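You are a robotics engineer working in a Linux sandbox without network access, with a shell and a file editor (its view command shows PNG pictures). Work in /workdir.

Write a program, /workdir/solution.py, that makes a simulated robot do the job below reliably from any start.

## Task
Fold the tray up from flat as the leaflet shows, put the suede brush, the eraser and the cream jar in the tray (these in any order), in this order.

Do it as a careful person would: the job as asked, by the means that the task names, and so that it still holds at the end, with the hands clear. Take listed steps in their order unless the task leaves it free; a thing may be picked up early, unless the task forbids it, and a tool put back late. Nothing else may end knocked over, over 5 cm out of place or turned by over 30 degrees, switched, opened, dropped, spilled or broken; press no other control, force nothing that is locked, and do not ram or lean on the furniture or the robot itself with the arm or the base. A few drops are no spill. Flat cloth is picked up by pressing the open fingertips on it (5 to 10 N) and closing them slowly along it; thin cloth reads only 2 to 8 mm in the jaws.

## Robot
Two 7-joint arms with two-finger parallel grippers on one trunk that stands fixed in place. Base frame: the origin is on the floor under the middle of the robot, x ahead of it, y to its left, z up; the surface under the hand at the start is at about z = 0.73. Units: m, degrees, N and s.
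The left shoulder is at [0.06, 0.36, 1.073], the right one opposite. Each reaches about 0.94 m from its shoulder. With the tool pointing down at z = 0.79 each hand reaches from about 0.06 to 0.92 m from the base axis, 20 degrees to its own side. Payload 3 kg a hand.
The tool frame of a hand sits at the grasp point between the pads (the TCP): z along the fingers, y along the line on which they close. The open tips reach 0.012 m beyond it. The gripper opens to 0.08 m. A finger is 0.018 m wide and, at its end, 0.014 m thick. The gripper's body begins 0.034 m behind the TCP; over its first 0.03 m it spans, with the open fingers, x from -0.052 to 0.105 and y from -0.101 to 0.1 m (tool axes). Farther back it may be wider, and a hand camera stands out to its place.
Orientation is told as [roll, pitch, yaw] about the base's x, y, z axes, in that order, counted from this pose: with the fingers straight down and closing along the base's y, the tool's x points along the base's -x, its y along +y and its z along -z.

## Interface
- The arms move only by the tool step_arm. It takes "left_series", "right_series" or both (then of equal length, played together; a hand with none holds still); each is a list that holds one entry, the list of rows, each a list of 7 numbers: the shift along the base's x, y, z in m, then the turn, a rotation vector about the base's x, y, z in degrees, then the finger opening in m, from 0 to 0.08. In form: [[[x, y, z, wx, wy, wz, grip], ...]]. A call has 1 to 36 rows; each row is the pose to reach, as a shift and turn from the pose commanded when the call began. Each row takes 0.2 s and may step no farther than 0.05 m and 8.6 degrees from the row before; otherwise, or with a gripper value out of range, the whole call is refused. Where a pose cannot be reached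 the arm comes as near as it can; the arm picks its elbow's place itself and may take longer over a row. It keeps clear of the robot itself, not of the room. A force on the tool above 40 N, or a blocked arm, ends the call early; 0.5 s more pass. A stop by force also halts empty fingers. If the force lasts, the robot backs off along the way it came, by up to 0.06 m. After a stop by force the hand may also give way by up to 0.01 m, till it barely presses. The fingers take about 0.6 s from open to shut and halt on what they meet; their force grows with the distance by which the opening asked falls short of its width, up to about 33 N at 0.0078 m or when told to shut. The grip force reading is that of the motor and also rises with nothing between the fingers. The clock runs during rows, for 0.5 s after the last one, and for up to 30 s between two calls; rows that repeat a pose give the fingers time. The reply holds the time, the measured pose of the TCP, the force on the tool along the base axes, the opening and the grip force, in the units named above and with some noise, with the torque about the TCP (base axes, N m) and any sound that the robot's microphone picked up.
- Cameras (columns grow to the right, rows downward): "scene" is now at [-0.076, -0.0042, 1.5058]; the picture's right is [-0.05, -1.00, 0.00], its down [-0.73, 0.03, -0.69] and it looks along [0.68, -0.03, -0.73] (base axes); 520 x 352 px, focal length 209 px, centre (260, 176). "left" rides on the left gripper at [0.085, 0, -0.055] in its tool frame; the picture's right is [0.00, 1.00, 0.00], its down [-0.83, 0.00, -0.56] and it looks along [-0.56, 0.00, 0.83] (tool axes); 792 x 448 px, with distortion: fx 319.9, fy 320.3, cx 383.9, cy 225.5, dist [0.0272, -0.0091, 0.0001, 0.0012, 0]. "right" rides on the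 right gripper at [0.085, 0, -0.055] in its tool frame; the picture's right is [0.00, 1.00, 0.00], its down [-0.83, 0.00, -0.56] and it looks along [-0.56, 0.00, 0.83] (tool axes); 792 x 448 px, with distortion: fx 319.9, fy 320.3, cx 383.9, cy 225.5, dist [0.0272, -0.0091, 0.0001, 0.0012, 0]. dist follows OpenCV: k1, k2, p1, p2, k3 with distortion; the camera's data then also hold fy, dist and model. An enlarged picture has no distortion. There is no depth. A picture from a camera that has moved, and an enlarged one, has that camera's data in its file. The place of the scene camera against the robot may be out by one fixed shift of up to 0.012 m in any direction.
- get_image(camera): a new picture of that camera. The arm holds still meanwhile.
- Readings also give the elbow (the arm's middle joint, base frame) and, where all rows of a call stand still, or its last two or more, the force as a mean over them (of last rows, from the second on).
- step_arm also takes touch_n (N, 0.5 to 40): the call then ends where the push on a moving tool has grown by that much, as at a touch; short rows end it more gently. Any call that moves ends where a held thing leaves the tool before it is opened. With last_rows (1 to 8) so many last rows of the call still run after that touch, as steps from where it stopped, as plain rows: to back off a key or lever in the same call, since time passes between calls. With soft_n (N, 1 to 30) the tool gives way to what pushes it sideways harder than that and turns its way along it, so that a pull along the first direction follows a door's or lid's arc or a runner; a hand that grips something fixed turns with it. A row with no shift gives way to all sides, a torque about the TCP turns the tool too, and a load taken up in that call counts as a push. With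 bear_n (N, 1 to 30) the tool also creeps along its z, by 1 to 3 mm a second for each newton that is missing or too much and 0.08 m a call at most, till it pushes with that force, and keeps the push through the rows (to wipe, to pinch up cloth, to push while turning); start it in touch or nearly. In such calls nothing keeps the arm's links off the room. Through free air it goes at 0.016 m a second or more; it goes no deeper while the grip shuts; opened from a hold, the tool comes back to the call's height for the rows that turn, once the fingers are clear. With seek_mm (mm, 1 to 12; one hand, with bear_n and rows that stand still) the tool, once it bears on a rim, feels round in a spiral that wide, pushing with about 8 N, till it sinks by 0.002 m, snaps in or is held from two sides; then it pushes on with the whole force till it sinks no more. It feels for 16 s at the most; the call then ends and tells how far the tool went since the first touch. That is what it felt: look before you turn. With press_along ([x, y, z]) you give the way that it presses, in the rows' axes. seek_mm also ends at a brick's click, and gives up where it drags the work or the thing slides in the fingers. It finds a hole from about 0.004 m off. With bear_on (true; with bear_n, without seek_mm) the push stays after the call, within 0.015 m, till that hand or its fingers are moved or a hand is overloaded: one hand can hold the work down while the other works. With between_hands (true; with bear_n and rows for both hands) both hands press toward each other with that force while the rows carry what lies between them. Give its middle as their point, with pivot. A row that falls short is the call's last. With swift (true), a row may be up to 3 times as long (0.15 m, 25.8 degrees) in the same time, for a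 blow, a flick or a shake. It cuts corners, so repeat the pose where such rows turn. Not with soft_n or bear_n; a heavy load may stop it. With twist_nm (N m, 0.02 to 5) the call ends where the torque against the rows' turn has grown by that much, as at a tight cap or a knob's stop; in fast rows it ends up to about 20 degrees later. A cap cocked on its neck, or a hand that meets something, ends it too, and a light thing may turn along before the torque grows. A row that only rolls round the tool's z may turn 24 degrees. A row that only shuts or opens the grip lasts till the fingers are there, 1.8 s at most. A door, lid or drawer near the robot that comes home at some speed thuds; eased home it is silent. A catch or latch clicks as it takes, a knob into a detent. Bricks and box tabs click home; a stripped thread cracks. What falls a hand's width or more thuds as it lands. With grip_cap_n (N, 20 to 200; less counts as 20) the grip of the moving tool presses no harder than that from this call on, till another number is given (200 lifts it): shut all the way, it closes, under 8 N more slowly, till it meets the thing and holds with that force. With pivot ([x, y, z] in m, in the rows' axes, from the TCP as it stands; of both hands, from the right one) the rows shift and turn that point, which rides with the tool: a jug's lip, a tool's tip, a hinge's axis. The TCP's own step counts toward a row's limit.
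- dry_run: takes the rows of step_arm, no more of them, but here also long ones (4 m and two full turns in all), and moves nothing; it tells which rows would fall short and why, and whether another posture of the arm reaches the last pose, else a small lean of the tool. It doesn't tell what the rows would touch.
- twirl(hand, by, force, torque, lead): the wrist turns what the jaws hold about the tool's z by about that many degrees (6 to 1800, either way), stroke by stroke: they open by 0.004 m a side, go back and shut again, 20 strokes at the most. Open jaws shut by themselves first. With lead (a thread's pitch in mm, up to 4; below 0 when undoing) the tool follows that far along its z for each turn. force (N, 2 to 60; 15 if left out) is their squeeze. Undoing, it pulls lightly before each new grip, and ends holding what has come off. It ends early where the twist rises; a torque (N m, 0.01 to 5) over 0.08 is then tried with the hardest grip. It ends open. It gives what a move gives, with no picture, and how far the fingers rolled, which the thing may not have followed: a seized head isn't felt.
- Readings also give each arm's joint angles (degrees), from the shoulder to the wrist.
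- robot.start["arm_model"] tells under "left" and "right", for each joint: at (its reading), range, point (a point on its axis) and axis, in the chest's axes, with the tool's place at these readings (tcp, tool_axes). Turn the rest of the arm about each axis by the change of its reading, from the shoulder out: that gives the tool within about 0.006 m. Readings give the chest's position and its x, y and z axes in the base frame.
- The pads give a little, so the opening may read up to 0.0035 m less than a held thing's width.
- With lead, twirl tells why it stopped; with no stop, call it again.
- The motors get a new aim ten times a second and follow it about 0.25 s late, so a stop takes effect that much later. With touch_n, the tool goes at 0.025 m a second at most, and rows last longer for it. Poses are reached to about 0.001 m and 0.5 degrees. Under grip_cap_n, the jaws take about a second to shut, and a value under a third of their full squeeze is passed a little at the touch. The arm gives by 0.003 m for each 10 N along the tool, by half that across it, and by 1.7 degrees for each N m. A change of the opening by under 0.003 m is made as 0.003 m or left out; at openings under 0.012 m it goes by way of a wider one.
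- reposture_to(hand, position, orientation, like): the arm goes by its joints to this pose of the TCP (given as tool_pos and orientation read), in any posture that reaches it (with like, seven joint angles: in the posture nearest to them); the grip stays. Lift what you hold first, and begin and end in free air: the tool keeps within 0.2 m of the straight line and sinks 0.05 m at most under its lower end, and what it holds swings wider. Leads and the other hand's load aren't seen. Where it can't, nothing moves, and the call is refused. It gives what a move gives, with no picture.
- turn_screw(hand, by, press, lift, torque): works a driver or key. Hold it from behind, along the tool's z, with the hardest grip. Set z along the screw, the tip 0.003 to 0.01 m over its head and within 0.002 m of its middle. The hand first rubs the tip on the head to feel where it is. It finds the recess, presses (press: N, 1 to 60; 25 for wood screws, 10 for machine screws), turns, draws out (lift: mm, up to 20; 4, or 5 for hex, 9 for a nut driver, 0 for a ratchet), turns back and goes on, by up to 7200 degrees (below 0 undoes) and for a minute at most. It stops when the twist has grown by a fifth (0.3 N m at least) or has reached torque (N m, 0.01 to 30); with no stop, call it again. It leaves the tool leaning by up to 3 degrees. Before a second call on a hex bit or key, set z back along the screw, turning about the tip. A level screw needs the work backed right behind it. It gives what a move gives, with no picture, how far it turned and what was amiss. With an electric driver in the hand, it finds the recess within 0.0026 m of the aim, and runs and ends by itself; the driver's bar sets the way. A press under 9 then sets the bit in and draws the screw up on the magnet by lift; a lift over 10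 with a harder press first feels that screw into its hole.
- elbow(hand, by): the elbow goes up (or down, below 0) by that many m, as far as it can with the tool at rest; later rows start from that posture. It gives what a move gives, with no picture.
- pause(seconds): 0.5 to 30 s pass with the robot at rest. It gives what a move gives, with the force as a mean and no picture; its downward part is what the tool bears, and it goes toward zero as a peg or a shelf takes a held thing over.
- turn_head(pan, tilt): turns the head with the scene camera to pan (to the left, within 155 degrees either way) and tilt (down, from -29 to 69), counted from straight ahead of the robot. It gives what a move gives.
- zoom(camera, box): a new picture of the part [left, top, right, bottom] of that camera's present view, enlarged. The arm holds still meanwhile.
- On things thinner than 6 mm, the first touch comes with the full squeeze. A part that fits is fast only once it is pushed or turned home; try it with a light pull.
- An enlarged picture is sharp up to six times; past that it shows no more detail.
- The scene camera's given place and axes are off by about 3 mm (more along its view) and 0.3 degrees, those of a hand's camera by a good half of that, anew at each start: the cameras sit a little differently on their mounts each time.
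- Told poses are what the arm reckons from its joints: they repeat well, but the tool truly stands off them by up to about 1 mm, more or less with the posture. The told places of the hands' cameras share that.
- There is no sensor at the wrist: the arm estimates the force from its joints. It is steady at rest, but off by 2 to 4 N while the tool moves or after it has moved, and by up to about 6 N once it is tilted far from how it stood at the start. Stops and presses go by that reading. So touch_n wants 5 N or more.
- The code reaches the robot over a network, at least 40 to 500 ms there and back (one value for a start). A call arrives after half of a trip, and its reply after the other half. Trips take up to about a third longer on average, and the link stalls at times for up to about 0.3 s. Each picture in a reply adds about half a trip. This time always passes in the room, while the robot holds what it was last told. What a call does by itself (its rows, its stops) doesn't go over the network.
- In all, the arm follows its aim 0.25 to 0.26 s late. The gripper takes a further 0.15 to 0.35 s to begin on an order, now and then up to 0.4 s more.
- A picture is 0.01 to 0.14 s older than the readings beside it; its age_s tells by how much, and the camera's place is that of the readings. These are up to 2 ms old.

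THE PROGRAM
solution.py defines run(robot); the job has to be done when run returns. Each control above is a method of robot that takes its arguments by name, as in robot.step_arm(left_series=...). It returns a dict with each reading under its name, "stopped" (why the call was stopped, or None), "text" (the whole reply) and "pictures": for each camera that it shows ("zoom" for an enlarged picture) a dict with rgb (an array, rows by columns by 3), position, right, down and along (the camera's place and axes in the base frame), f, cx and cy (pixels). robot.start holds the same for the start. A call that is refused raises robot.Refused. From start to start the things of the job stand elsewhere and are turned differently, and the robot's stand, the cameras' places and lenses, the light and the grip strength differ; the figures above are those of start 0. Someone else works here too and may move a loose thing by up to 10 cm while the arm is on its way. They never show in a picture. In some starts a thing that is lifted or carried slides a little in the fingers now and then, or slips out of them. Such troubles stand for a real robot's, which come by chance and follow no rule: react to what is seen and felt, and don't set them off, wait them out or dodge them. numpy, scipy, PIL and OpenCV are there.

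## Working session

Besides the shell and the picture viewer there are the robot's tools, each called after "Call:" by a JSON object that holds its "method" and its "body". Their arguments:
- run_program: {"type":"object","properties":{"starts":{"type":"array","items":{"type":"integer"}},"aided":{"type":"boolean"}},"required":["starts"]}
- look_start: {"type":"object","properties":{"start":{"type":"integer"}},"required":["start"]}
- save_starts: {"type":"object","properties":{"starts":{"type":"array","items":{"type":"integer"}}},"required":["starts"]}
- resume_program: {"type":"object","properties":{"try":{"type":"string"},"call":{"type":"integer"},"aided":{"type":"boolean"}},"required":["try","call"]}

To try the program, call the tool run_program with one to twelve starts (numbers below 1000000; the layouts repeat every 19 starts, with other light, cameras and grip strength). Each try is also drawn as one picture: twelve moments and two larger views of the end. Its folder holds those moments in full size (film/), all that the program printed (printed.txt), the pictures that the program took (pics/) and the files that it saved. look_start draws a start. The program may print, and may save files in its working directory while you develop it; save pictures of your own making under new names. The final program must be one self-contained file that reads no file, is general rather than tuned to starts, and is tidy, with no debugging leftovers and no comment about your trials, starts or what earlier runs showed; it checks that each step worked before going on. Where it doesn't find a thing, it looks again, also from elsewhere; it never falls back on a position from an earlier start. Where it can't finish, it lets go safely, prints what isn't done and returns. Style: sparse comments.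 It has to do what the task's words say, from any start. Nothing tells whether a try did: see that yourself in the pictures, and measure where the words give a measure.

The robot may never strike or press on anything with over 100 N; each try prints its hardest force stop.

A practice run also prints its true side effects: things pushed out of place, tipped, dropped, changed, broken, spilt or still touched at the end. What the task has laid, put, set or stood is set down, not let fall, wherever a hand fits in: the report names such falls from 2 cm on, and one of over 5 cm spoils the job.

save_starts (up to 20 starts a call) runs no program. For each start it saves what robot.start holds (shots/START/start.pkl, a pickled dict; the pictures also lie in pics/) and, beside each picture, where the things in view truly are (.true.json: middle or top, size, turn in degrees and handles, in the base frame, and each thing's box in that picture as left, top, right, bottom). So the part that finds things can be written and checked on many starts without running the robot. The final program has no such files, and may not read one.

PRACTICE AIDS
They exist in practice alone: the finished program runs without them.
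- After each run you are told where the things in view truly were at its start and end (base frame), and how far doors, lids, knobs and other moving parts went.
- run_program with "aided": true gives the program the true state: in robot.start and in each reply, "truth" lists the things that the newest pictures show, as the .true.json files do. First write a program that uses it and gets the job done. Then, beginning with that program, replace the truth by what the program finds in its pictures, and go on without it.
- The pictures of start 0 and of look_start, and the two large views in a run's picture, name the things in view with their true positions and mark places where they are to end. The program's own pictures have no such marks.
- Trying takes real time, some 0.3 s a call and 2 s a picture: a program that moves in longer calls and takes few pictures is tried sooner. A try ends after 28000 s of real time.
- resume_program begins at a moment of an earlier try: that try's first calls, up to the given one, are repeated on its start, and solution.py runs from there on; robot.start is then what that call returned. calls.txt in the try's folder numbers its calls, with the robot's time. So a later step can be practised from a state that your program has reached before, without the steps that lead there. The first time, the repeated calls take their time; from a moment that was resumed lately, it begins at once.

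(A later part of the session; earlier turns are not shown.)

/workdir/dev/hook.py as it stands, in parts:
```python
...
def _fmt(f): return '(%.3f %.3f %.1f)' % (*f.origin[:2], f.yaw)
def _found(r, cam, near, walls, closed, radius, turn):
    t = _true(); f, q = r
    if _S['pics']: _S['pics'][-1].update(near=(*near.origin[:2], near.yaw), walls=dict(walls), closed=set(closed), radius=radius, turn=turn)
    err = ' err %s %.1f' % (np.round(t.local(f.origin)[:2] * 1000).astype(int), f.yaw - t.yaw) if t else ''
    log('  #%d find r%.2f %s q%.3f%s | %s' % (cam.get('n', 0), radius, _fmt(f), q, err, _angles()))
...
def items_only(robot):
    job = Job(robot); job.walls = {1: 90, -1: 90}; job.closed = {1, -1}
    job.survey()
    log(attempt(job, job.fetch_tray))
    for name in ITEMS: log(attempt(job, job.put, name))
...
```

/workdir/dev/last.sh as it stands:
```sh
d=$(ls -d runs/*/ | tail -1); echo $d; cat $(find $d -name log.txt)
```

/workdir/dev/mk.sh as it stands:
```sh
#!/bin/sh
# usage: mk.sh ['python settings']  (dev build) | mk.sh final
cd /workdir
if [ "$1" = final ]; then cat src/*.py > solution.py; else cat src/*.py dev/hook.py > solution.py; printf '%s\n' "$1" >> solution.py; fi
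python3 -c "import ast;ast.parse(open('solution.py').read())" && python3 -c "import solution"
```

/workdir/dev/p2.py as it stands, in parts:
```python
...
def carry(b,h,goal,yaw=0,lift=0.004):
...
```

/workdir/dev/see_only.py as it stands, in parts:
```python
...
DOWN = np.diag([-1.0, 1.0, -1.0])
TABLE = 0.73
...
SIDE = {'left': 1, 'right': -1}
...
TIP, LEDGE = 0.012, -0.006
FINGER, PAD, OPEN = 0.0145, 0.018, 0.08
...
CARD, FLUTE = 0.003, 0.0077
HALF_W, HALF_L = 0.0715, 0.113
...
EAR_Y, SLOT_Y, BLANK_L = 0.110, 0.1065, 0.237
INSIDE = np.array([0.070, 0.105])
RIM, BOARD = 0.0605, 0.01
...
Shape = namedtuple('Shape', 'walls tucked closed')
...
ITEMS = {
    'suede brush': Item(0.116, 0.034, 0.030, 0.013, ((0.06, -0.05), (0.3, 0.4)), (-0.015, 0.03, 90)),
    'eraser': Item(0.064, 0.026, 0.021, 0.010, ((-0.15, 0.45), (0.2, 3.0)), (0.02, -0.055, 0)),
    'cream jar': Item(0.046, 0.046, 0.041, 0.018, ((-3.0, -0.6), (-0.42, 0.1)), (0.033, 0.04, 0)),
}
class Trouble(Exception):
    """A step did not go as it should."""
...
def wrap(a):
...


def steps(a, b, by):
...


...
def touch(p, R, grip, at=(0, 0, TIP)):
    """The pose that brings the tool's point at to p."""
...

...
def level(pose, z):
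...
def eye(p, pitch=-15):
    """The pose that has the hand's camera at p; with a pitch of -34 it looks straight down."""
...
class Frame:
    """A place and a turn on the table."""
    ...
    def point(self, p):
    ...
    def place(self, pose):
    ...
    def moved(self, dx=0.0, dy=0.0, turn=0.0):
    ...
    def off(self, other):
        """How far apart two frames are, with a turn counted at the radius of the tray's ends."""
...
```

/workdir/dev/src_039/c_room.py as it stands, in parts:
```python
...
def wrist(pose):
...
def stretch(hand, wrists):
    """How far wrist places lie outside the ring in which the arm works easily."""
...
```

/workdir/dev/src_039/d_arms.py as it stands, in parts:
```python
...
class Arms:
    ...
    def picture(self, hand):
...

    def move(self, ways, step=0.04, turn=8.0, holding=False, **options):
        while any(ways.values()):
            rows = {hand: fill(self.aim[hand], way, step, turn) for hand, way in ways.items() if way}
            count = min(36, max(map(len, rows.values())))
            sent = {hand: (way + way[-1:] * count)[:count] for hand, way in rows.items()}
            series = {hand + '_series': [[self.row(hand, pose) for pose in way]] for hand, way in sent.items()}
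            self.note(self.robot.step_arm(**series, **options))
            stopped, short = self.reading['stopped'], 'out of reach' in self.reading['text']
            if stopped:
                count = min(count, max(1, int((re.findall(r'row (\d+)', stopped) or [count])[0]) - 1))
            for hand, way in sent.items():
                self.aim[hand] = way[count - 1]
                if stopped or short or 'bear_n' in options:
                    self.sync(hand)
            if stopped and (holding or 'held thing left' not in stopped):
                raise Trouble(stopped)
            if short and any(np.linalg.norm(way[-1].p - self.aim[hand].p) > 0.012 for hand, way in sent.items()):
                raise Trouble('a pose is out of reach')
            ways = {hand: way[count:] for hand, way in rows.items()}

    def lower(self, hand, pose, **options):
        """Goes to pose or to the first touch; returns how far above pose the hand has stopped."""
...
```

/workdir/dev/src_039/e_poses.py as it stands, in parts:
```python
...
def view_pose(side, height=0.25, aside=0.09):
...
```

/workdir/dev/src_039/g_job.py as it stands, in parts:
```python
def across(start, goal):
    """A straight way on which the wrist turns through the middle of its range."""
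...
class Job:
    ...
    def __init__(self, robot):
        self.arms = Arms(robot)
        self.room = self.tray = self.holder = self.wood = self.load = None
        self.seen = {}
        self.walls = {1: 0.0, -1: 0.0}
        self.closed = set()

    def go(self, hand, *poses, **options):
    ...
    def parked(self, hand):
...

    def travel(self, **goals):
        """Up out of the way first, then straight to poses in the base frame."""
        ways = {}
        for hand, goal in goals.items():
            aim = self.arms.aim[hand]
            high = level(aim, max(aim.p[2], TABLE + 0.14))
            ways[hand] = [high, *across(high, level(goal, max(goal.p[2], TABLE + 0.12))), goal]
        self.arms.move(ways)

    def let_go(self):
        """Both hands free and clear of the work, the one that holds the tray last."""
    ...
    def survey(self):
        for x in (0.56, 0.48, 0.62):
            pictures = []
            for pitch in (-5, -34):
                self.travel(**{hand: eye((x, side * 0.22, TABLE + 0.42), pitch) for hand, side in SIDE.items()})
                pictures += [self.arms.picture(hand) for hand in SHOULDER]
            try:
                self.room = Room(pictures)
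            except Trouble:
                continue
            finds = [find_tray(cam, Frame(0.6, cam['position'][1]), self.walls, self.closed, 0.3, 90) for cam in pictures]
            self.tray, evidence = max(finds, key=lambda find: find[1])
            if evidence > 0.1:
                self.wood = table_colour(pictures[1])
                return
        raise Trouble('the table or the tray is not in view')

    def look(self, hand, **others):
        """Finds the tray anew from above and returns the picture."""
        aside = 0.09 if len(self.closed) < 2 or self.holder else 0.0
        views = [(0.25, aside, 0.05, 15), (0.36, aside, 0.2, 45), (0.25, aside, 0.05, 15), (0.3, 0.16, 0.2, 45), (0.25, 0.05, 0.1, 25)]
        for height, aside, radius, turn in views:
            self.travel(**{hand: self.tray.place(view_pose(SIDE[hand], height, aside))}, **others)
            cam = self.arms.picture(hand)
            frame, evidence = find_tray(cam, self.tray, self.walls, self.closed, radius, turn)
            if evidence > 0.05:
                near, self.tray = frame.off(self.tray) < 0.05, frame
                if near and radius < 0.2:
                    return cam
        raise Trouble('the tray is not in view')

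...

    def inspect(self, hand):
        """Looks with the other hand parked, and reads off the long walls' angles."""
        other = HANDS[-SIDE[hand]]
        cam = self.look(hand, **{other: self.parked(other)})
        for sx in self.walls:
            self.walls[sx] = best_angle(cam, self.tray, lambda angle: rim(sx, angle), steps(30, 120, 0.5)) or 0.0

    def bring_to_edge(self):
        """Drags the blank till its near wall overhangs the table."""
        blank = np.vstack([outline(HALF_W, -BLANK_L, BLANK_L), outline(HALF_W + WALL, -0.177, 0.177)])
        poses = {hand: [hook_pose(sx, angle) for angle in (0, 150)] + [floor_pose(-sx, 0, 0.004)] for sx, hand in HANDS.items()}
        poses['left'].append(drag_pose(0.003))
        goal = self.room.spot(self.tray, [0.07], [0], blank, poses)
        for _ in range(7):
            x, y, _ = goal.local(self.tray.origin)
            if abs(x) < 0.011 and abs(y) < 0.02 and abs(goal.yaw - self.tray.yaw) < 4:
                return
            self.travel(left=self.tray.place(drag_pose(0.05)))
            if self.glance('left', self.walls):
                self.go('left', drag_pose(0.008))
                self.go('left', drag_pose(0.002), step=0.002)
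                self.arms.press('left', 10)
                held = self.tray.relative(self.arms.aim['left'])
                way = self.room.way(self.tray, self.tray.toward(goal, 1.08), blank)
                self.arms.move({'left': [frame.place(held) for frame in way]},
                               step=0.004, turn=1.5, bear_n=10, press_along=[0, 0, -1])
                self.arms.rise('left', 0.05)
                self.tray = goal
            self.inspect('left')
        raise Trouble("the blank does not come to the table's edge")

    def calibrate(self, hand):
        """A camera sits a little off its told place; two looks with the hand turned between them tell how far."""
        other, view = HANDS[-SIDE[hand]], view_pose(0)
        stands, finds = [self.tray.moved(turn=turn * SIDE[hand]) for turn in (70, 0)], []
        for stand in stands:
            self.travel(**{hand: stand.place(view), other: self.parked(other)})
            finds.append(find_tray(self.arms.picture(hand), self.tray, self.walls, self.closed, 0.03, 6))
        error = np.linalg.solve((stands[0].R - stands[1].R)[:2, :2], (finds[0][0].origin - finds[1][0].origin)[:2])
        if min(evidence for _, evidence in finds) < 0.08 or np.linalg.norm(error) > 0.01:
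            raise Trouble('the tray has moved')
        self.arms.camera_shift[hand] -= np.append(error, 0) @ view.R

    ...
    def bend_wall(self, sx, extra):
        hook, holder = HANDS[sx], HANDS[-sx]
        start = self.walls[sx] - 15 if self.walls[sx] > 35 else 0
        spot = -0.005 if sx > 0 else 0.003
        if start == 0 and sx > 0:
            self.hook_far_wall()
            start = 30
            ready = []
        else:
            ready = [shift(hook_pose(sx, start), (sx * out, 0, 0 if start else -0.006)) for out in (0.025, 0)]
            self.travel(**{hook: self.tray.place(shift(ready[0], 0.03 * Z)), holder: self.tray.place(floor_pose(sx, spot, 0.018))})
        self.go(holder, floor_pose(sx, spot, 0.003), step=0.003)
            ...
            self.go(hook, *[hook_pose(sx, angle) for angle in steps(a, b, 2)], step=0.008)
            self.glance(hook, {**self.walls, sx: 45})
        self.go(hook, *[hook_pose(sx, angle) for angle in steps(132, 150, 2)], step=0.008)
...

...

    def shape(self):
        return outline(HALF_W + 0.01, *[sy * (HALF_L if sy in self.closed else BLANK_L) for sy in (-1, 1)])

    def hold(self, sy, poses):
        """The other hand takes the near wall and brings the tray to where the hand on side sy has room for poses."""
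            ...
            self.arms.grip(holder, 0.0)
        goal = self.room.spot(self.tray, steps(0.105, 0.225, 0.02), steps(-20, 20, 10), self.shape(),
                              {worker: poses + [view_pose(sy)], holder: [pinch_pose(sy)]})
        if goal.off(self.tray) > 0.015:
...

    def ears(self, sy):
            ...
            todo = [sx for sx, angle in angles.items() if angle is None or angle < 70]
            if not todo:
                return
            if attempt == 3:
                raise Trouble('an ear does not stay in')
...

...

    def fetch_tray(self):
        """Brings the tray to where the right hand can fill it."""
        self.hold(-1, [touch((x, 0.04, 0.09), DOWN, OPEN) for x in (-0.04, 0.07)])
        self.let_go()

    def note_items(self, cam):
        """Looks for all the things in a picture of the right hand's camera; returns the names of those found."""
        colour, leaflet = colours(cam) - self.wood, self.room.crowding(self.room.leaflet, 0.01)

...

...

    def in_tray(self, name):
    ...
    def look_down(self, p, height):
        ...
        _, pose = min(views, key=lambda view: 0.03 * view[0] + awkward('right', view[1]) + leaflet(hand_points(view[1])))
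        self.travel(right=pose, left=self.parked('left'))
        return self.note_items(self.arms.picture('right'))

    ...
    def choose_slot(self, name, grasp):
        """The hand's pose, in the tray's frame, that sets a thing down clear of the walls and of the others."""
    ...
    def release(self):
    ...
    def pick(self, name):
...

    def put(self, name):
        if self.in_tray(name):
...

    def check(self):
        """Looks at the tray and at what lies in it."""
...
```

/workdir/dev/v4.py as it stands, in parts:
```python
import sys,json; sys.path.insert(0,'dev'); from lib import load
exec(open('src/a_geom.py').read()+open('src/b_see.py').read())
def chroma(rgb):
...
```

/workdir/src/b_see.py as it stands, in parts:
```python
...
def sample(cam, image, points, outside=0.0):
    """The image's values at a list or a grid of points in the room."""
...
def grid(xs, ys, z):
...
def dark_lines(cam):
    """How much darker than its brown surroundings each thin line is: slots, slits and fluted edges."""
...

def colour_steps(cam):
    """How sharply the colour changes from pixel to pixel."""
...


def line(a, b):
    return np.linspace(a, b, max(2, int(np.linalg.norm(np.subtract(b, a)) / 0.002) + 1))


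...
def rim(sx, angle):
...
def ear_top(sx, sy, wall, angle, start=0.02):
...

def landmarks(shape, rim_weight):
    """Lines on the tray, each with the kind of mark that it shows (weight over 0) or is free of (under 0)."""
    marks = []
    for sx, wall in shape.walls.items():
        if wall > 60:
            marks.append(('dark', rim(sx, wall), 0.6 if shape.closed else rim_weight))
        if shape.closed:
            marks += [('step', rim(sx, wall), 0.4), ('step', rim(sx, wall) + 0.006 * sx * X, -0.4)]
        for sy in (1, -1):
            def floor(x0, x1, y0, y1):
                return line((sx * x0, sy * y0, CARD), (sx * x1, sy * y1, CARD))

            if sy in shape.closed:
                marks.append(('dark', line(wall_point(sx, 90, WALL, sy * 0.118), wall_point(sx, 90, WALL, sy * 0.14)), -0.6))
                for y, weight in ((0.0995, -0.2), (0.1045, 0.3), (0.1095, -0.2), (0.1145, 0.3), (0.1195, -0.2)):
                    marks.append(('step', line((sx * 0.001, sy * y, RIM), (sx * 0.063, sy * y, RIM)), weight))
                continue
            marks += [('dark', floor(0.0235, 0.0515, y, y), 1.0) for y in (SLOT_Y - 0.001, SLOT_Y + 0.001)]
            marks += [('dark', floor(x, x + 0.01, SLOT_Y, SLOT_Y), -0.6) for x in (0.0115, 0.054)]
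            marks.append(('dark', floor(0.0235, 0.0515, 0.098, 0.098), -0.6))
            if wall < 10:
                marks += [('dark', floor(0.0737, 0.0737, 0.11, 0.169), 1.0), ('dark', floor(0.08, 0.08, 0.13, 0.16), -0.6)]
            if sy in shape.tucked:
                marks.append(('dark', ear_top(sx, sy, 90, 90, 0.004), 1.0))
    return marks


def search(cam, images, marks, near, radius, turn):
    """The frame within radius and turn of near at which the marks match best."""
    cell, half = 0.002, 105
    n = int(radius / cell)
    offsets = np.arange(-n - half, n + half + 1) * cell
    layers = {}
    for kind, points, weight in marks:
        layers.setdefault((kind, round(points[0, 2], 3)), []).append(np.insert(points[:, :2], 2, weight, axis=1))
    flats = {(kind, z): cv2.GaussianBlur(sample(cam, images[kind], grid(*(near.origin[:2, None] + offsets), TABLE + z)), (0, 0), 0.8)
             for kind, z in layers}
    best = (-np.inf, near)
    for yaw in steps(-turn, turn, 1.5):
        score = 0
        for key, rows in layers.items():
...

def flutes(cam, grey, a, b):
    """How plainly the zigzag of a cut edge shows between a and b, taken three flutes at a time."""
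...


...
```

View /workdir/dev/t.png

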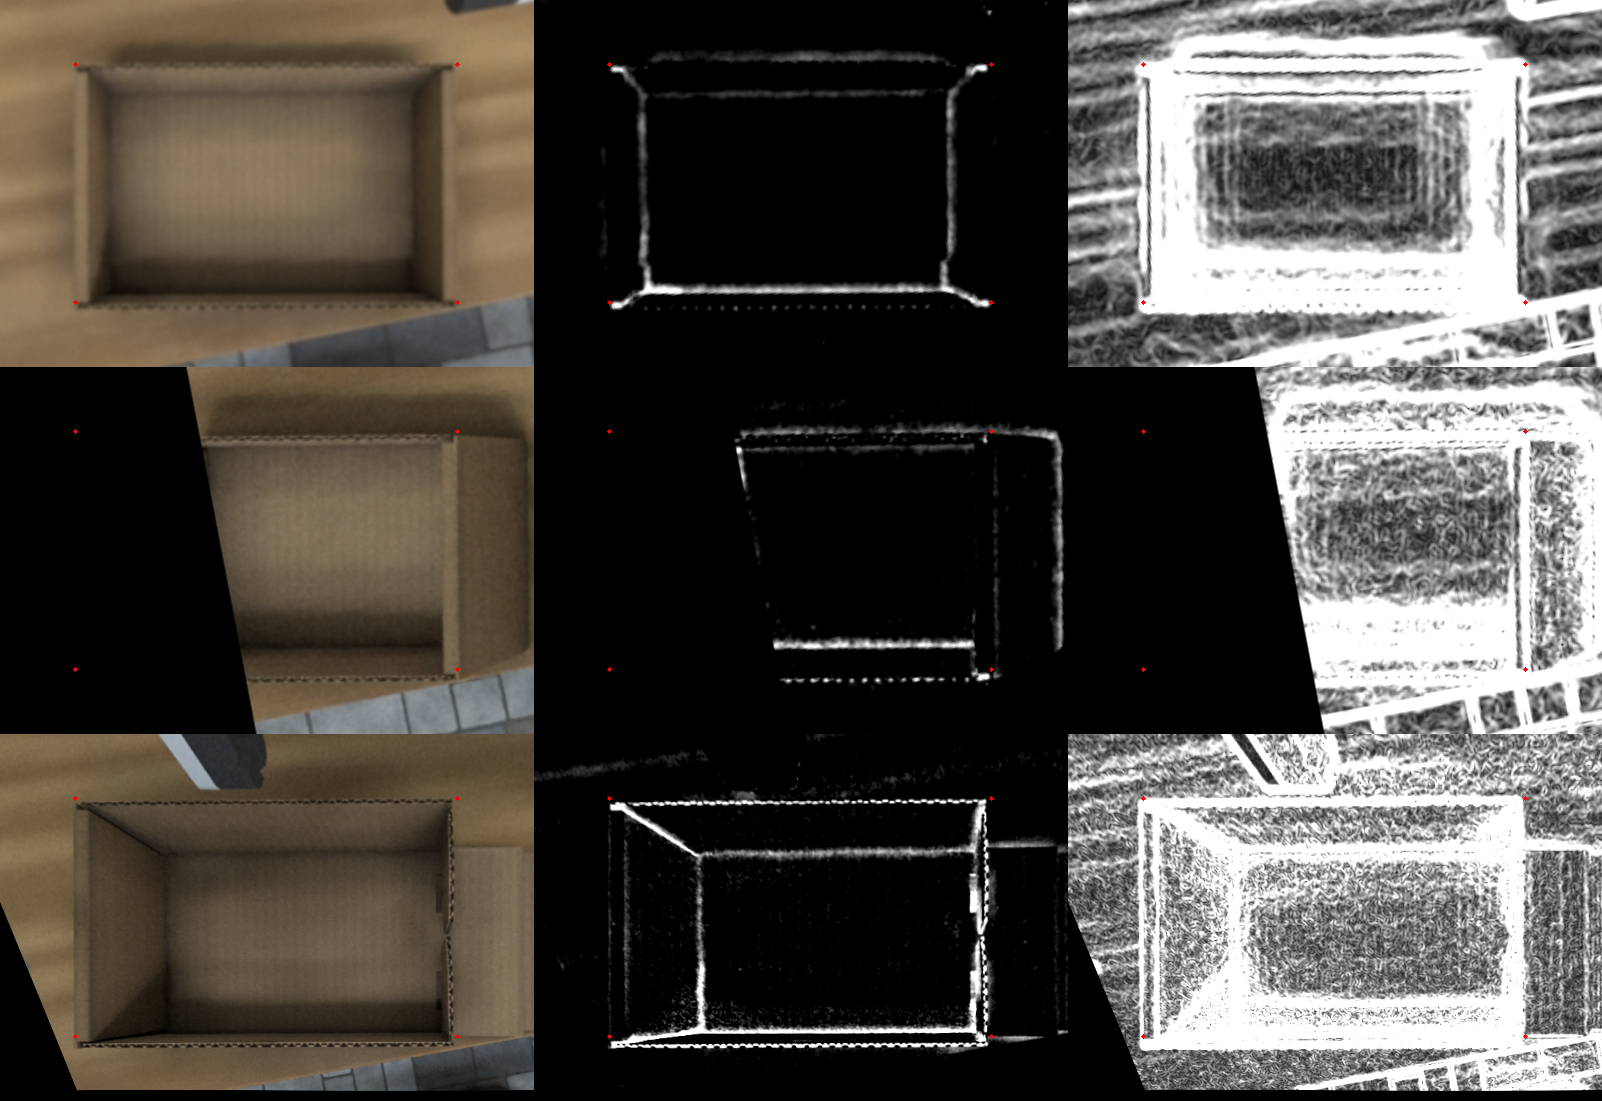

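```bash
cd /workdir && python3 - <<'E'
s=open('src/b_see.py').read()
a=s.index('def colour_steps'); b=s.index('def line(a, b)')
s=s[:a]+s[b:]
a=s.index('def landmarks'); b=s.index('def flutes')
new='''def landmarks(shape, rim_weight):
    """Points on the tray and their weights: over 0 where it shows a dark line, under 0 where it is plain."""
    marks = []
    for sx, wall in shape.walls.items():
        if wall > 60:
            marks.append((rim(sx, wall), 0.8 if shape.closed else rim_weight))
        for sy in (1, -1):
            def mark(weight, x0, x1, y0, y1, z=CARD):
                marks.append((line((sx * x0, sy * y0, z), (sx * x1, sy * y1, z)), weight))

            if sy in shape.closed:
                x, y = INSIDE
                for inward, weight in ((0, 0.6), (0.008, -0.4)):
                    mark(weight, 0.001, x - inward, y - inward, y - inward)
                    mark(weight, x - inward, x - inward, 0.001, y - inward)
                for z in (0.02, 0.04, RIM):
                    mark(2.0, x - 0.001, x, y, y + 0.001, z)
                mark(-0.6, HALF_W, HALF_W, 0.119, 0.14, RIM)
                continue
            for y in (SLOT_Y - 0.001, SLOT_Y + 0.001):
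                mark(1.0, 0.0235, 0.0515, y, y)
            for x in (0.0115, 0.054):
                mark(-0.6, x, x + 0.01, SLOT_Y, SLOT_Y)
            mark(-0.6, 0.0235, 0.0515, 0.098, 0.098)
            if wall < 10:
                mark(1.0, 0.0737, 0.0737, 0.11, 0.169)
                mark(-0.6, 0.08, 0.08, 0.13, 0.16)
            if sy in shape.tucked:
                marks.append((ear_top(sx, sy, 90, 90, 0.004), 1.0))
    return np.vstack([points for points, _ in marks]), np.concatenate([[weight] * len(points) for points, weight in marks])


def search(cam, lines, marks, weights, near, radius, turn):
    """The frame within radius and turn of near at which the marks match best."""
    cell, half = 0.002, 105
    n = int(radius / cell)
    xs, ys = near.origin[:2, None] + np.arange(-n - half, n + half + 1) * cell
    heights = np.round(marks[:, 2], 3)
    layers = [(heights == z, cv2.GaussianBlur(sample(cam, lines, grid(xs, ys, TABLE + z)), (0, 0), 0.8))
              for z in np.unique(heights)]
    best = (-np.inf, near)
    for yaw in steps(-turn, turn, 1.5):
        cells = np.rint(marks @ near.moved(turn=yaw).R.T / cell).astype(int) + half
        score = 0
        for rows, flat in layers:
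            kernel = np.zeros((2 * half + 1,) * 2, np.float32)
            np.add.at(kernel, (cells[rows, 0], cells[rows, 1]), weights[rows])
            score = score + cv2.matchTemplate(flat, kernel, cv2.TM_CCORR)
        i, j = np.unravel_index(np.argmax(score), score.shape)
        if score[i, j] > best[0]:
            best = (score[i, j], near.moved((i - n) * cell, (j - n) * cell, yaw))
    return best[1]


def find_tray(cam, near, shape, radius, turn):
    """The tray's frame and the length, in m, of landmarks that bear it out."""
    lines = dark_lines(cam)
    rough = search(cam, lines, *landmarks(shape, 0.35), near, radius, turn)
    marks, weights = landmarks(shape, 0.03)
    smooth = cv2.GaussianBlur(lines, (0, 0), 1.2)

    def shifted(v):
        return rough.moved(v[0] / 1000, v[1] / 1000, v[2] / 2)

    fit = minimize(lambda v: -weights @ sample(cam, smooth, shifted(v).point(marks)), np.zeros(3),
                   method='Nelder-Mead', options={'initial_simplex': np.vstack([np.eye(3) * 2, -np.ones(3)])})
    frame = shifted(fit.x)
    return frame.moved(turn=wrap(frame.yaw) - frame.yaw), -fit.fun * 0.002


'''
s=s[:a]+new+s[b:]
open('src/b_see.py','w').write(s)
E
cat src/a_geom.py src/b_see.py > dev/see_only.py; python3 dev/v6.py | tail -10
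```

```text
129 q0.215 [-1.7  1.1] 0.3 0.2s | 129 q0.215 [-1.7  1.1] 0.3 1.4s | 
132 q0.214 [-1.7  1.2] 0.3 0.3s | 132 q0.214 [-1.7  1.2] 0.3 1.5s | 
143 q0.210 [-2.3  1.2] 0.3 0.3s | 143 q0.210 [-2.3  1.2] 0.3 1.5s | 
166 q0.453 [-4.5 -0.8] 0.2 0.4s | 166 q0.453 [-4.5 -0.8] 0.2 2.2s | 
171 q0.391 [-4.1 -1.5] 0.0 0.4s | 171 q0.391 [-4.1 -1.5] 0.0 2.2s | 
182 q0.389 [-4.4 -0.4] 0.4 0.4s | 182 q0.389 [-4.4 -0.4] 0.4 2.2s | 
2 q0.119 [-1.4 -0.1] 0.1 0.3s | 2 q0.119 [-1.4 -0.1] 0.1 1.5s | 
3 q0.068 [  2.3 -10.7] -0.6 0.3s | 3 q0.067 [142.8  18.2] -0.0 1.5s | 
5 q0.165 [0.5 0.1] 0.2 0.3s | 5 q0.165 [0.5 0.1] 0.2 1.4s | 
6 q0.116 [-5.1 -8.3] -0.2 0.3s | 6 q0.116 [-5.1 -8.3] -0.2 1.5s | 
```

```bash
cd /workdir && python3 - <<'E'
s=open('src/g_job.py').read()
def rep(a,b,n=1):
    global s
    assert s.count(a)>=1,a
    if n==1: assert s.count(a)==1,(a,s.count(a))
    s=s.replace(a,b)
rep("""        self.walls = {1: 0.0, -1: 0.0}
        self.closed = set()
""","""        self.walls, self.tucked, self.closed = self.shape = Shape({1: 0.0, -1: 0.0}, set(), set())
""")
rep("""    def travel(self, **goals):""","""    def travel(self, leeway=0.012, **goals):""")
rep("""        self.arms.move(ways)

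    def let_go""","""        self.arms.move(ways, leeway=leeway)

    def let_go""")
rep("self.walls, self.closed, 0.3, 90)","self.shape, 0.3, 90)")
a=s.index('    def look(self'); b=s.index('    def inspect')
s=s[:a]+'''    def view(self, hand, aside=0.09, height=0.25):
        """A pose for a look at the tray, with the hand turned as far as the arm's reach asks for."""
        x, y, _ = self.tray.point(SIDE[hand] * aside * Y)
        poses = [Frame(x, y, self.tray.yaw + SIDE[hand] * turn).place(view_pose(0, height)) for turn in steps(0, 75, 15)]
        return min(poses, key=lambda pose: stretch(hand, wrist(pose)))

    def look(self, hand, **others):
        """Finds the tray anew from above and returns the picture."""
        usual = (0.09 if len(self.closed) < 2 or self.holder else 0.03, 0.25, 0.05, 15)
        for aside, height, radius, turn in (usual, (0.09, 0.34, 0.2, 45), usual, (0.16, 0.3, 0.2, 45), usual):
            self.travel(0.1, **{hand: self.view(hand, aside, height)}, **others)
            cam = self.arms.picture(hand)
            frame, evidence = find_tray(cam, self.tray, self.shape, radius, turn)
            if evidence > (0.12 if self.closed else 0.07):
                near, self.tray = frame.off(self.tray) < 0.04, frame
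                if near and radius < 0.2:
                    return cam
        raise Trouble('the tray is not in view')

    def glance(self, hand, **changes):
        """Follows a small shift of the tray, from where the hand is."""
        frame, evidence = find_tray(self.arms.picture(hand), self.tray, self.shape._replace(**changes), 0.016, 9)
        if evidence > 0.06:
            self.tray = frame
        return evidence > 0.06

'''+s[b:]
rep("self.glance('left', self.walls)","self.glance('left')")
rep("self.glance(hook, {**self.walls, sx: 45})","self.glance(hook, walls={**self.walls, sx: 45})")
rep("self.walls, self.closed, 0.03, 6)","self.shape, 0.03, 6)")
rep("""        stands, finds = [self.tray.moved(turn=turn * SIDE[hand]) for turn in (70, 0)], []
        for stand in stands:
            self.travel(**{hand: stand.place(view), other: self.parked(other)})
""","""        turns = (0, 70) if stretch(hand, wrist(self.tray.place(view))) < 0.03 else (30, 95)
        stands, finds = [self.tray.moved(turn=turn * SIDE[hand]) for turn in turns[::-1]], []
        for stand in stands:
            self.travel(0.1, **{hand: stand.place(view), other: self.parked(other)})
""")
rep("    def shape(self):\n","    def extent(self):\n")
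rep("self.shape(),\n","self.extent(),\n")
rep("""            if not todo:
                return
""","""            if not todo:
                return self.tucked.add(sy)
""")
a=s.index('    def fetch_tray'); b=s.index('    def note_items')
s=s[:a]+'''    def fetch_tray(self):
        """Brings the tray to where the right hand can fill it."""
        poses = [touch((x, 0.04, 0.09), DOWN, OPEN) for x in (-0.04, 0.05)]
        if self.holder or stretch('right', [wrist(self.tray.place(pose)) for pose in poses]) > 0.06:
            self.hold(-1, poses)
            self.let_go()

'''+s[b:]
rep("""        self.travel(right=pose, left=self.parked('left'))""","""        self.travel(0.1, right=pose, left=self.parked('left'))""")
a=s.index('    def put(self'); b=s.index('    def check')
s=s[:a]+'''    def carry(self, slot):
        """Brings the load over its slot, and looks whether the tray still stands where it did."""
        start = self.arms.aim['right']
        for _ in range(3):
            over = self.tray.place(level(slot, start.p[2] - TABLE))
            self.arms.move({'right': across(self.arms.aim['right'], over)}, step=0.03, holding=True)
            frame, evidence = find_tray(self.arms.picture('right'), self.tray, self.shape, 0.12, 30)
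            if evidence < 0.1:
                break
            if frame.off(self.tray) > 0.008:
                self.tray = frame
            elif self.arms.lower('right', self.tray.place(slot), holding=True) < 0.025:
                return
            else:
                self.arms.move({'right': [over]}, holding=True)
                break
        self.arms.move({'right': across(self.arms.aim['right'], start)}, step=0.03, holding=True)
        raise Trouble('the way into the tray is not free')

    def put(self, name):
        if not self.checked:
            self.check()
        if self.in_tray(name):
            return
        self.checked = False
        self.fetch_tray()
        item, grasp = ITEMS[name], self.pick(name)
        slot = self.choose_slot(name, grasp)._replace(grip=0.0)
        del self.seen[name]
        dip = item.length / 2 * np.linalg.norm(grasp.R[:2, 2])
        lifted = level(self.arms.aim['right'], TABLE + RIM + 0.02 + item.hold + TIP + dip)
        self.arms.move({'right': [lifted]}, step=0.02, holding=True)
        self.carry(slot)
        self.release()
        self.check()
        if not self.in_tray(name):
            raise Trouble('the %s is not in the tray' % name)

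'''+s[b:]
s+="        self.checked = True\n"
rep("        self.seen = {}\n","        self.seen, self.checked = {}, False\n")
open('src/g_job.py','w').write(s)

s=open('src/d_arms.py').read()
rep("holding=False, **options):","holding=False, leeway=0.012, **options):")
rep("self.aim[hand].p) > 0.012 for","self.aim[hand].p) > leeway for")
open('src/d_arms.py','w').write(s)

s=open('dev/hook.py').read()
rep("def _found(r, cam, near, walls, closed, radius, turn):","def _found(r, cam, near, shape, radius, turn):")
rep("walls=dict(walls), closed=set(closed),","walls=dict(shape.walls), closed=set(shape.closed), tucked=set(shape.tucked),")
rep("job.walls = {1: 90, -1: 90}; job.closed = {1, -1}","job.walls.update({1: 90, -1: 90}); job.closed |= {1, -1}")
open('dev/hook.py','w').write(s)
E
grep -n "def check" -A8 src/g_job.py; sh dev/mk.sh "STRICT=True; VERBOSE=('put',); MAIN=items_only"
```

```text
441:    def check(self):
442-        """Looks at the tray and at what lies in it."""
443-        cam = self.look('right', left=self.parked('left'))
444-        self.seen = {name: sighting for name, sighting in self.seen.items() if not self.in_tray(name)}
445-        self.note_items(cam)
446-
447-
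448-        self.checked = True
```

Call:
{"method": "resume_program", "body": {"try": "038_start0", "call": 204, "aided": true}}

```text
start 0: the program ran to its end; ended at 572 s after 66 calls; force stops 0; side effects: none; picture: runs/040_start0/film.png
truly, at the start (base frame, m): tray middle [0.679, 0.26, 0.731], turned 62.0 degrees; suede brush middle [0.69, -0.142, 0.755], turned 153.0 degrees; tray inside top [0.675, 0.261, 0.733], turned 62.0 degrees; eraser middle [0.649, -0.211, 0.75], turned 142.0 degrees; cream jar middle [0.605, -0.285, 0.76], turned 149.0 degrees; small black work board middle [0.652, -0.206, 0.735], turned 149.0 degrees; tray back wall middle [0.59, 0.307, 0.731], turned to 0.0 degrees (shut 90.0, open 0.0); tray left back ear middle [0.524, 0.181, 0.731], turned to 0.0 degrees (shut 90.0, open 0.0); tray left outer wall middle [0.612, 0.134, 0.731], turned to 0.0 degrees (shut 90.0, open 0.0); tray left wall top middle [0.597, 0.105, 0.731], turned to 0.0 degrees (shut 90.0, open 0.0); tray front wall middle [0.768, 0.212, 0.731], turned to 0.0 degrees (shut 90.0, open 0.0); tray left inner wall middle [0.582, 0.077, 0.731], turned to 0.0 degrees (shut 90.0, open 0.0); tray left front ear middle [0.7, 0.088, 0.731], turned to 0.0 degrees (shut 90.0, open 0.0); tray right back ear middle [0.657, 0.432, 0.731], turned to 0.0 degrees (shut 90.0, open 0.0); tray right outer wall middle [0.745, 0.386, 0.731], turned to 0.0 degrees (shut 90.0, open 0.0); tray right wall top middle [0.76, 0.414, 0.731], turned to 0.0 degrees (shut 90.0, open 0.0)
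truly, at the end (base frame, m): tray middle [0.583, 0.079, 0.731], turned 70.0 degrees; suede brush middle [0.572, 0.107, 0.748], turned -110.0 degrees; tray inside top [0.579, 0.08, 0.733], turned 70.0 degrees; eraser middle [0.586, 0.02, 0.743], turned 161.0 degrees; cream jar middle [0.625, 0.107, 0.753], turned 115.0 degrees; tray left wall top middle [0.546, -0.025, 0.79], turned to 88.6 degrees (shut 90.0, open 0.0); tray front wall middle [0.651, 0.054, 0.761], turned to 89.4 degrees (shut 90.0, open 0.0); tray left inner wall middle [0.547, -0.022, 0.761], turned to 90.7 degrees (shut 90.0, open 0.0); tray left outer wall middle [0.545, -0.028, 0.761], turned to 89.5 degrees (shut 90.0, open 0.0); tray back wall middle [0.516, 0.103, 0.761], turned to 90.1 degrees (shut 90.0, open 0.0); tray left back ear middle [0.509, -0.012, 0.759], turned to 89.6 degrees (shut 90.0, open 0.0); tray right wall top middle [0.621, 0.182, 0.79], turned to 90.3 degrees (shut 90.0, open 0.0); tray right inner wall middle [0.619, 0.179, 0.761], turned to 89.0 degrees (shut 90.0, open 0.0); tray right outer wall middle [0.622, 0.185, 0.761], turned to 89.5 degrees (shut 90.0, open 0.0); tray right back ear middle [0.584, 0.195, 0.759], turned to 89.6 degrees (shut 90.0, open 0.0); small black work board middle [0.652, -0.206, 0.735], turned 149.0 degrees
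truly, parts that move: tray back wall turns from 90 (shut) to 0 (open) degrees: 0 at the start, 0 to 90.1 on the way, 90.1 at the end; tray left back ear turns from 90 (shut) to 0 (open) degrees: 0 at the start, 0 to 89.6 on the way, 89.6 at the end; tray left outer wall turns from 90 (shut) to 0 (open) degrees: 0 at the start, 0 to 89.5 on the way, 89.5 at the end; tray left wall top turns from 90 (shut) to 0 (open) degrees: 0 at the start, 0 to 88.6 on the way, 88.6 at the end; tray front wall turns from 90 (shut) to 0 (open) degrees: 0 at the start, 0 to 89.4 on the way, 89.4 at the end; tray left inner wall turns from 90 (shut) to 0 (open) degrees: 0 at the start, 0 to 90.7 on the way, 90.7 at the end; tray left front ear turns from 90 (shut) to 0 (open) degrees: 0 at the start, 0 to 89.6 on the way, 89.6 at the end; tray right back ear turns from 90 (shut) to 0 (open) degrees: 0 at the start, 0 to 89.6 on the way, 89.6 at the end
```

```bash
cd /workdir && sh dev/last.sh | cut -d'|' -f1
```

```text
runs/040_start0/
#0 t=450 == survey ()
  #2 find r0.30 (0.584 0.199 -10.8) q0.109 err [-2  0] 0.2 
  #3 find r0.30 (0.665 -0.169 -30.3) q0.071 err [ 148 -347] -19.3 
  #5 find r0.30 (0.586 0.199 -10.9) q0.169 err [0 0] 0.1 
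  #6 find r0.30 (0.667 -0.168 -30.2) q0.091 err [ 149 -345] -19.2 
#6 t=456 == fetch_tray ()
  #8 find r0.05 (0.584 0.200 -10.6) q0.374 err [-2  1] 0.4 
  spot (0.582 0.080 -20.0) edge (0.477 0.000 -0.0)
  #15 find r0.05 (0.580 0.080 -19.7) q0.355 err [-3  0] 0.3 
None
#17 t=481 == put ('suede brush',)
#17 t=481 == check ()
  #19 find r0.05 (0.580 0.080 -19.6) q0.418 err [-3  0] 0.4 
  #19 eraser (0.637 -0.214 -70.6) base 0.01 err [ 8 10] -33 (0.75, 0)
#19 t=485 == fetch_tray ()
  #21 suede brush (0.690 -0.144 -26.6) base 0.01 err [0 2] 0 (0.755, 0)
  #21 eraser (0.646 -0.212 -36.3) base 0.01 err [2 3] 2 (0.75, 0)
  #21 cream jar (0.600 -0.290 -90.0) base 0.01 err [1 7] -59 (0.76, 0)
  #23 suede brush (0.695 -0.147 -26.6) base 0.01 err [-7  2] 0 (0.755, 0)
  #23 eraser (0.649 -0.214 -37.9) base 0.01 err [-2  2] 0 (0.75, 0)
  grasp [0.    0.    0.025] heading -0 tilt 0 0.06
  #25 suede brush (0.689 -0.142 -26.6) base 0.01 err [1 0] 0 (0.755, 0)
  #25 eraser (0.645 -0.210 -37.9) base 0.01 err [4 2] 0 (0.75, 0)
  slot [-0.017  0.03   0.028] heading 90
  #31 find r0.12 (0.585 0.078 -19.5) q0.257 err [2 0] 0.5 
#34 t=515 == check ()
  #36 find r0.05 (0.580 0.080 -19.6) q0.409 err [-3  0] 0.4 
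  #36 suede brush (0.569 0.108 70.2) base 0.00 err [ 0 -4] 0 (0.748, 0)
  #36 eraser (0.645 -0.210 -38.7) base 0.01 err [4 2] -1 (0.75, 0)
None
#36 t=518 == put ('eraser',)
#36 t=518 == fetch_tray ()
  #38 eraser (0.645 -0.210 -38.2) base 0.01 err [3 2] -0 (0.75, 0)
  #38 cream jar (0.599 -0.291 45.0) base 0.01 err [2 8] 76 (0.76, 0)
  grasp [0.    0.    0.022] heading -0 tilt 0 0.052
  #40 eraser (0.646 -0.208 -38.7) base 0.01 err [4 0] -1 (0.75, 0)
  slot [ 0.022 -0.055  0.028] heading -0
  #46 find r0.12 (0.580 0.081 -19.4) q0.195 err [-3  1] 0.6 
#49 t=542 == check ()
  #51 find r0.05 (0.580 0.080 -19.7) q0.410 err [-3  0] 0.3 
  #51 suede brush (0.569 0.108 70.1) base 0.00 err [ 0 -4] 0 (0.748, 0)
  #51 eraser (0.580 0.022 -20.1) base 0.00 err [6 0] -1 (0.743, 0)
None
#51 t=544 == put ('cream jar',)
#51 t=544 == fetch_tray ()
  #53 cream jar (0.602 -0.286 -45.0) base 0.01 err [2 2] -14 (0.76, 0)
  grasp [0.   0.   0.03] heading 60 tilt 0 0.072
  #55 cream jar (0.606 -0.284 -39.8) base 0.01 err [-1 -2] -9 (0.76, 0)
  slot [0.031 0.04  0.028] heading -0
  #61 find r0.12 (0.581 0.080 -19.5) q0.181 err [-2  0] 0.5 
  #62 STOP stopped in row 21 (right hand): the force on the tool changed by as much as was asked; the commanded pose now 
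#64 t=570 == check ()
  #66 find r0.05 (0.580 0.080 -19.7) q0.399 err [-3  0] 0.3 
  #66 suede brush (0.569 0.108 70.0) base 0.00 err [ 0 -3] 0 (0.748, 0)
  #66 eraser (0.581 0.022 -18.4) base 0.00 err [5 0] 1 (0.743, 0)
  #66 cream jar (0.623 0.109 45.0) base 0.00 err [3 1] -70 (0.753, 0)
None
#66 t=572 cpu=10 END bw=89 fw=90 lbe=90 lfe=90 liw=89 low=90 lwt=90 rbe=90 rfe=90 riw=91 row=90 rwt=89
```

View /workdir/runs/040_start0/film.png

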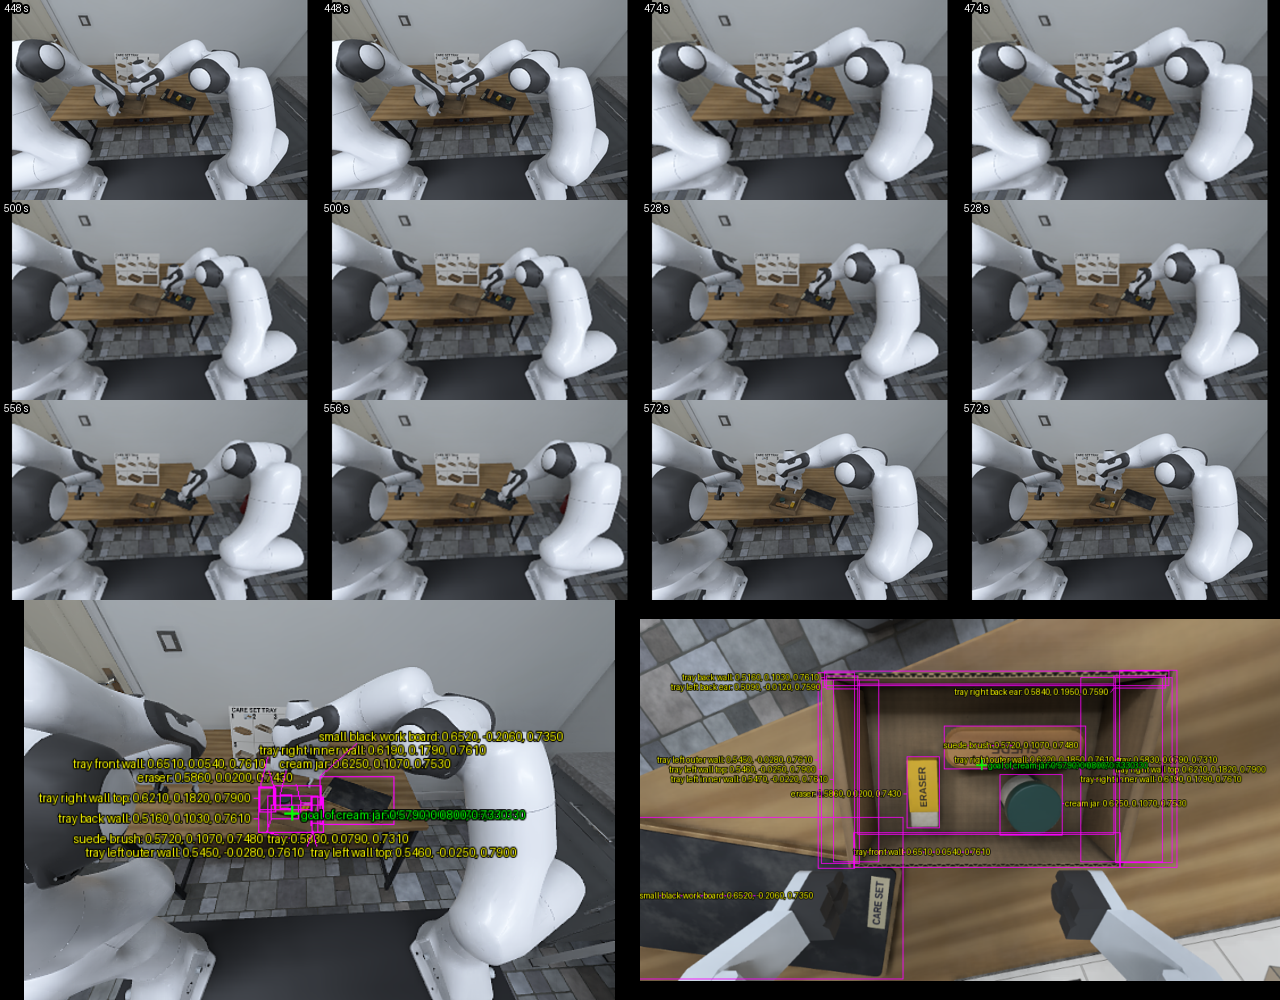

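```bash
cd /workdir && python3 - <<'E'
s=open('src/g_job.py').read()
s=s.replace("        self.note_items(cam)\n\n\n        self.checked = True\n","        self.note_items(cam)\n        self.checked = True\n\n\n")
open('src/g_job.py','w').write(s)
E
python3 dev/sheet.py 040 3 560 6:
```

```text
runs/040_start0/ 14
```

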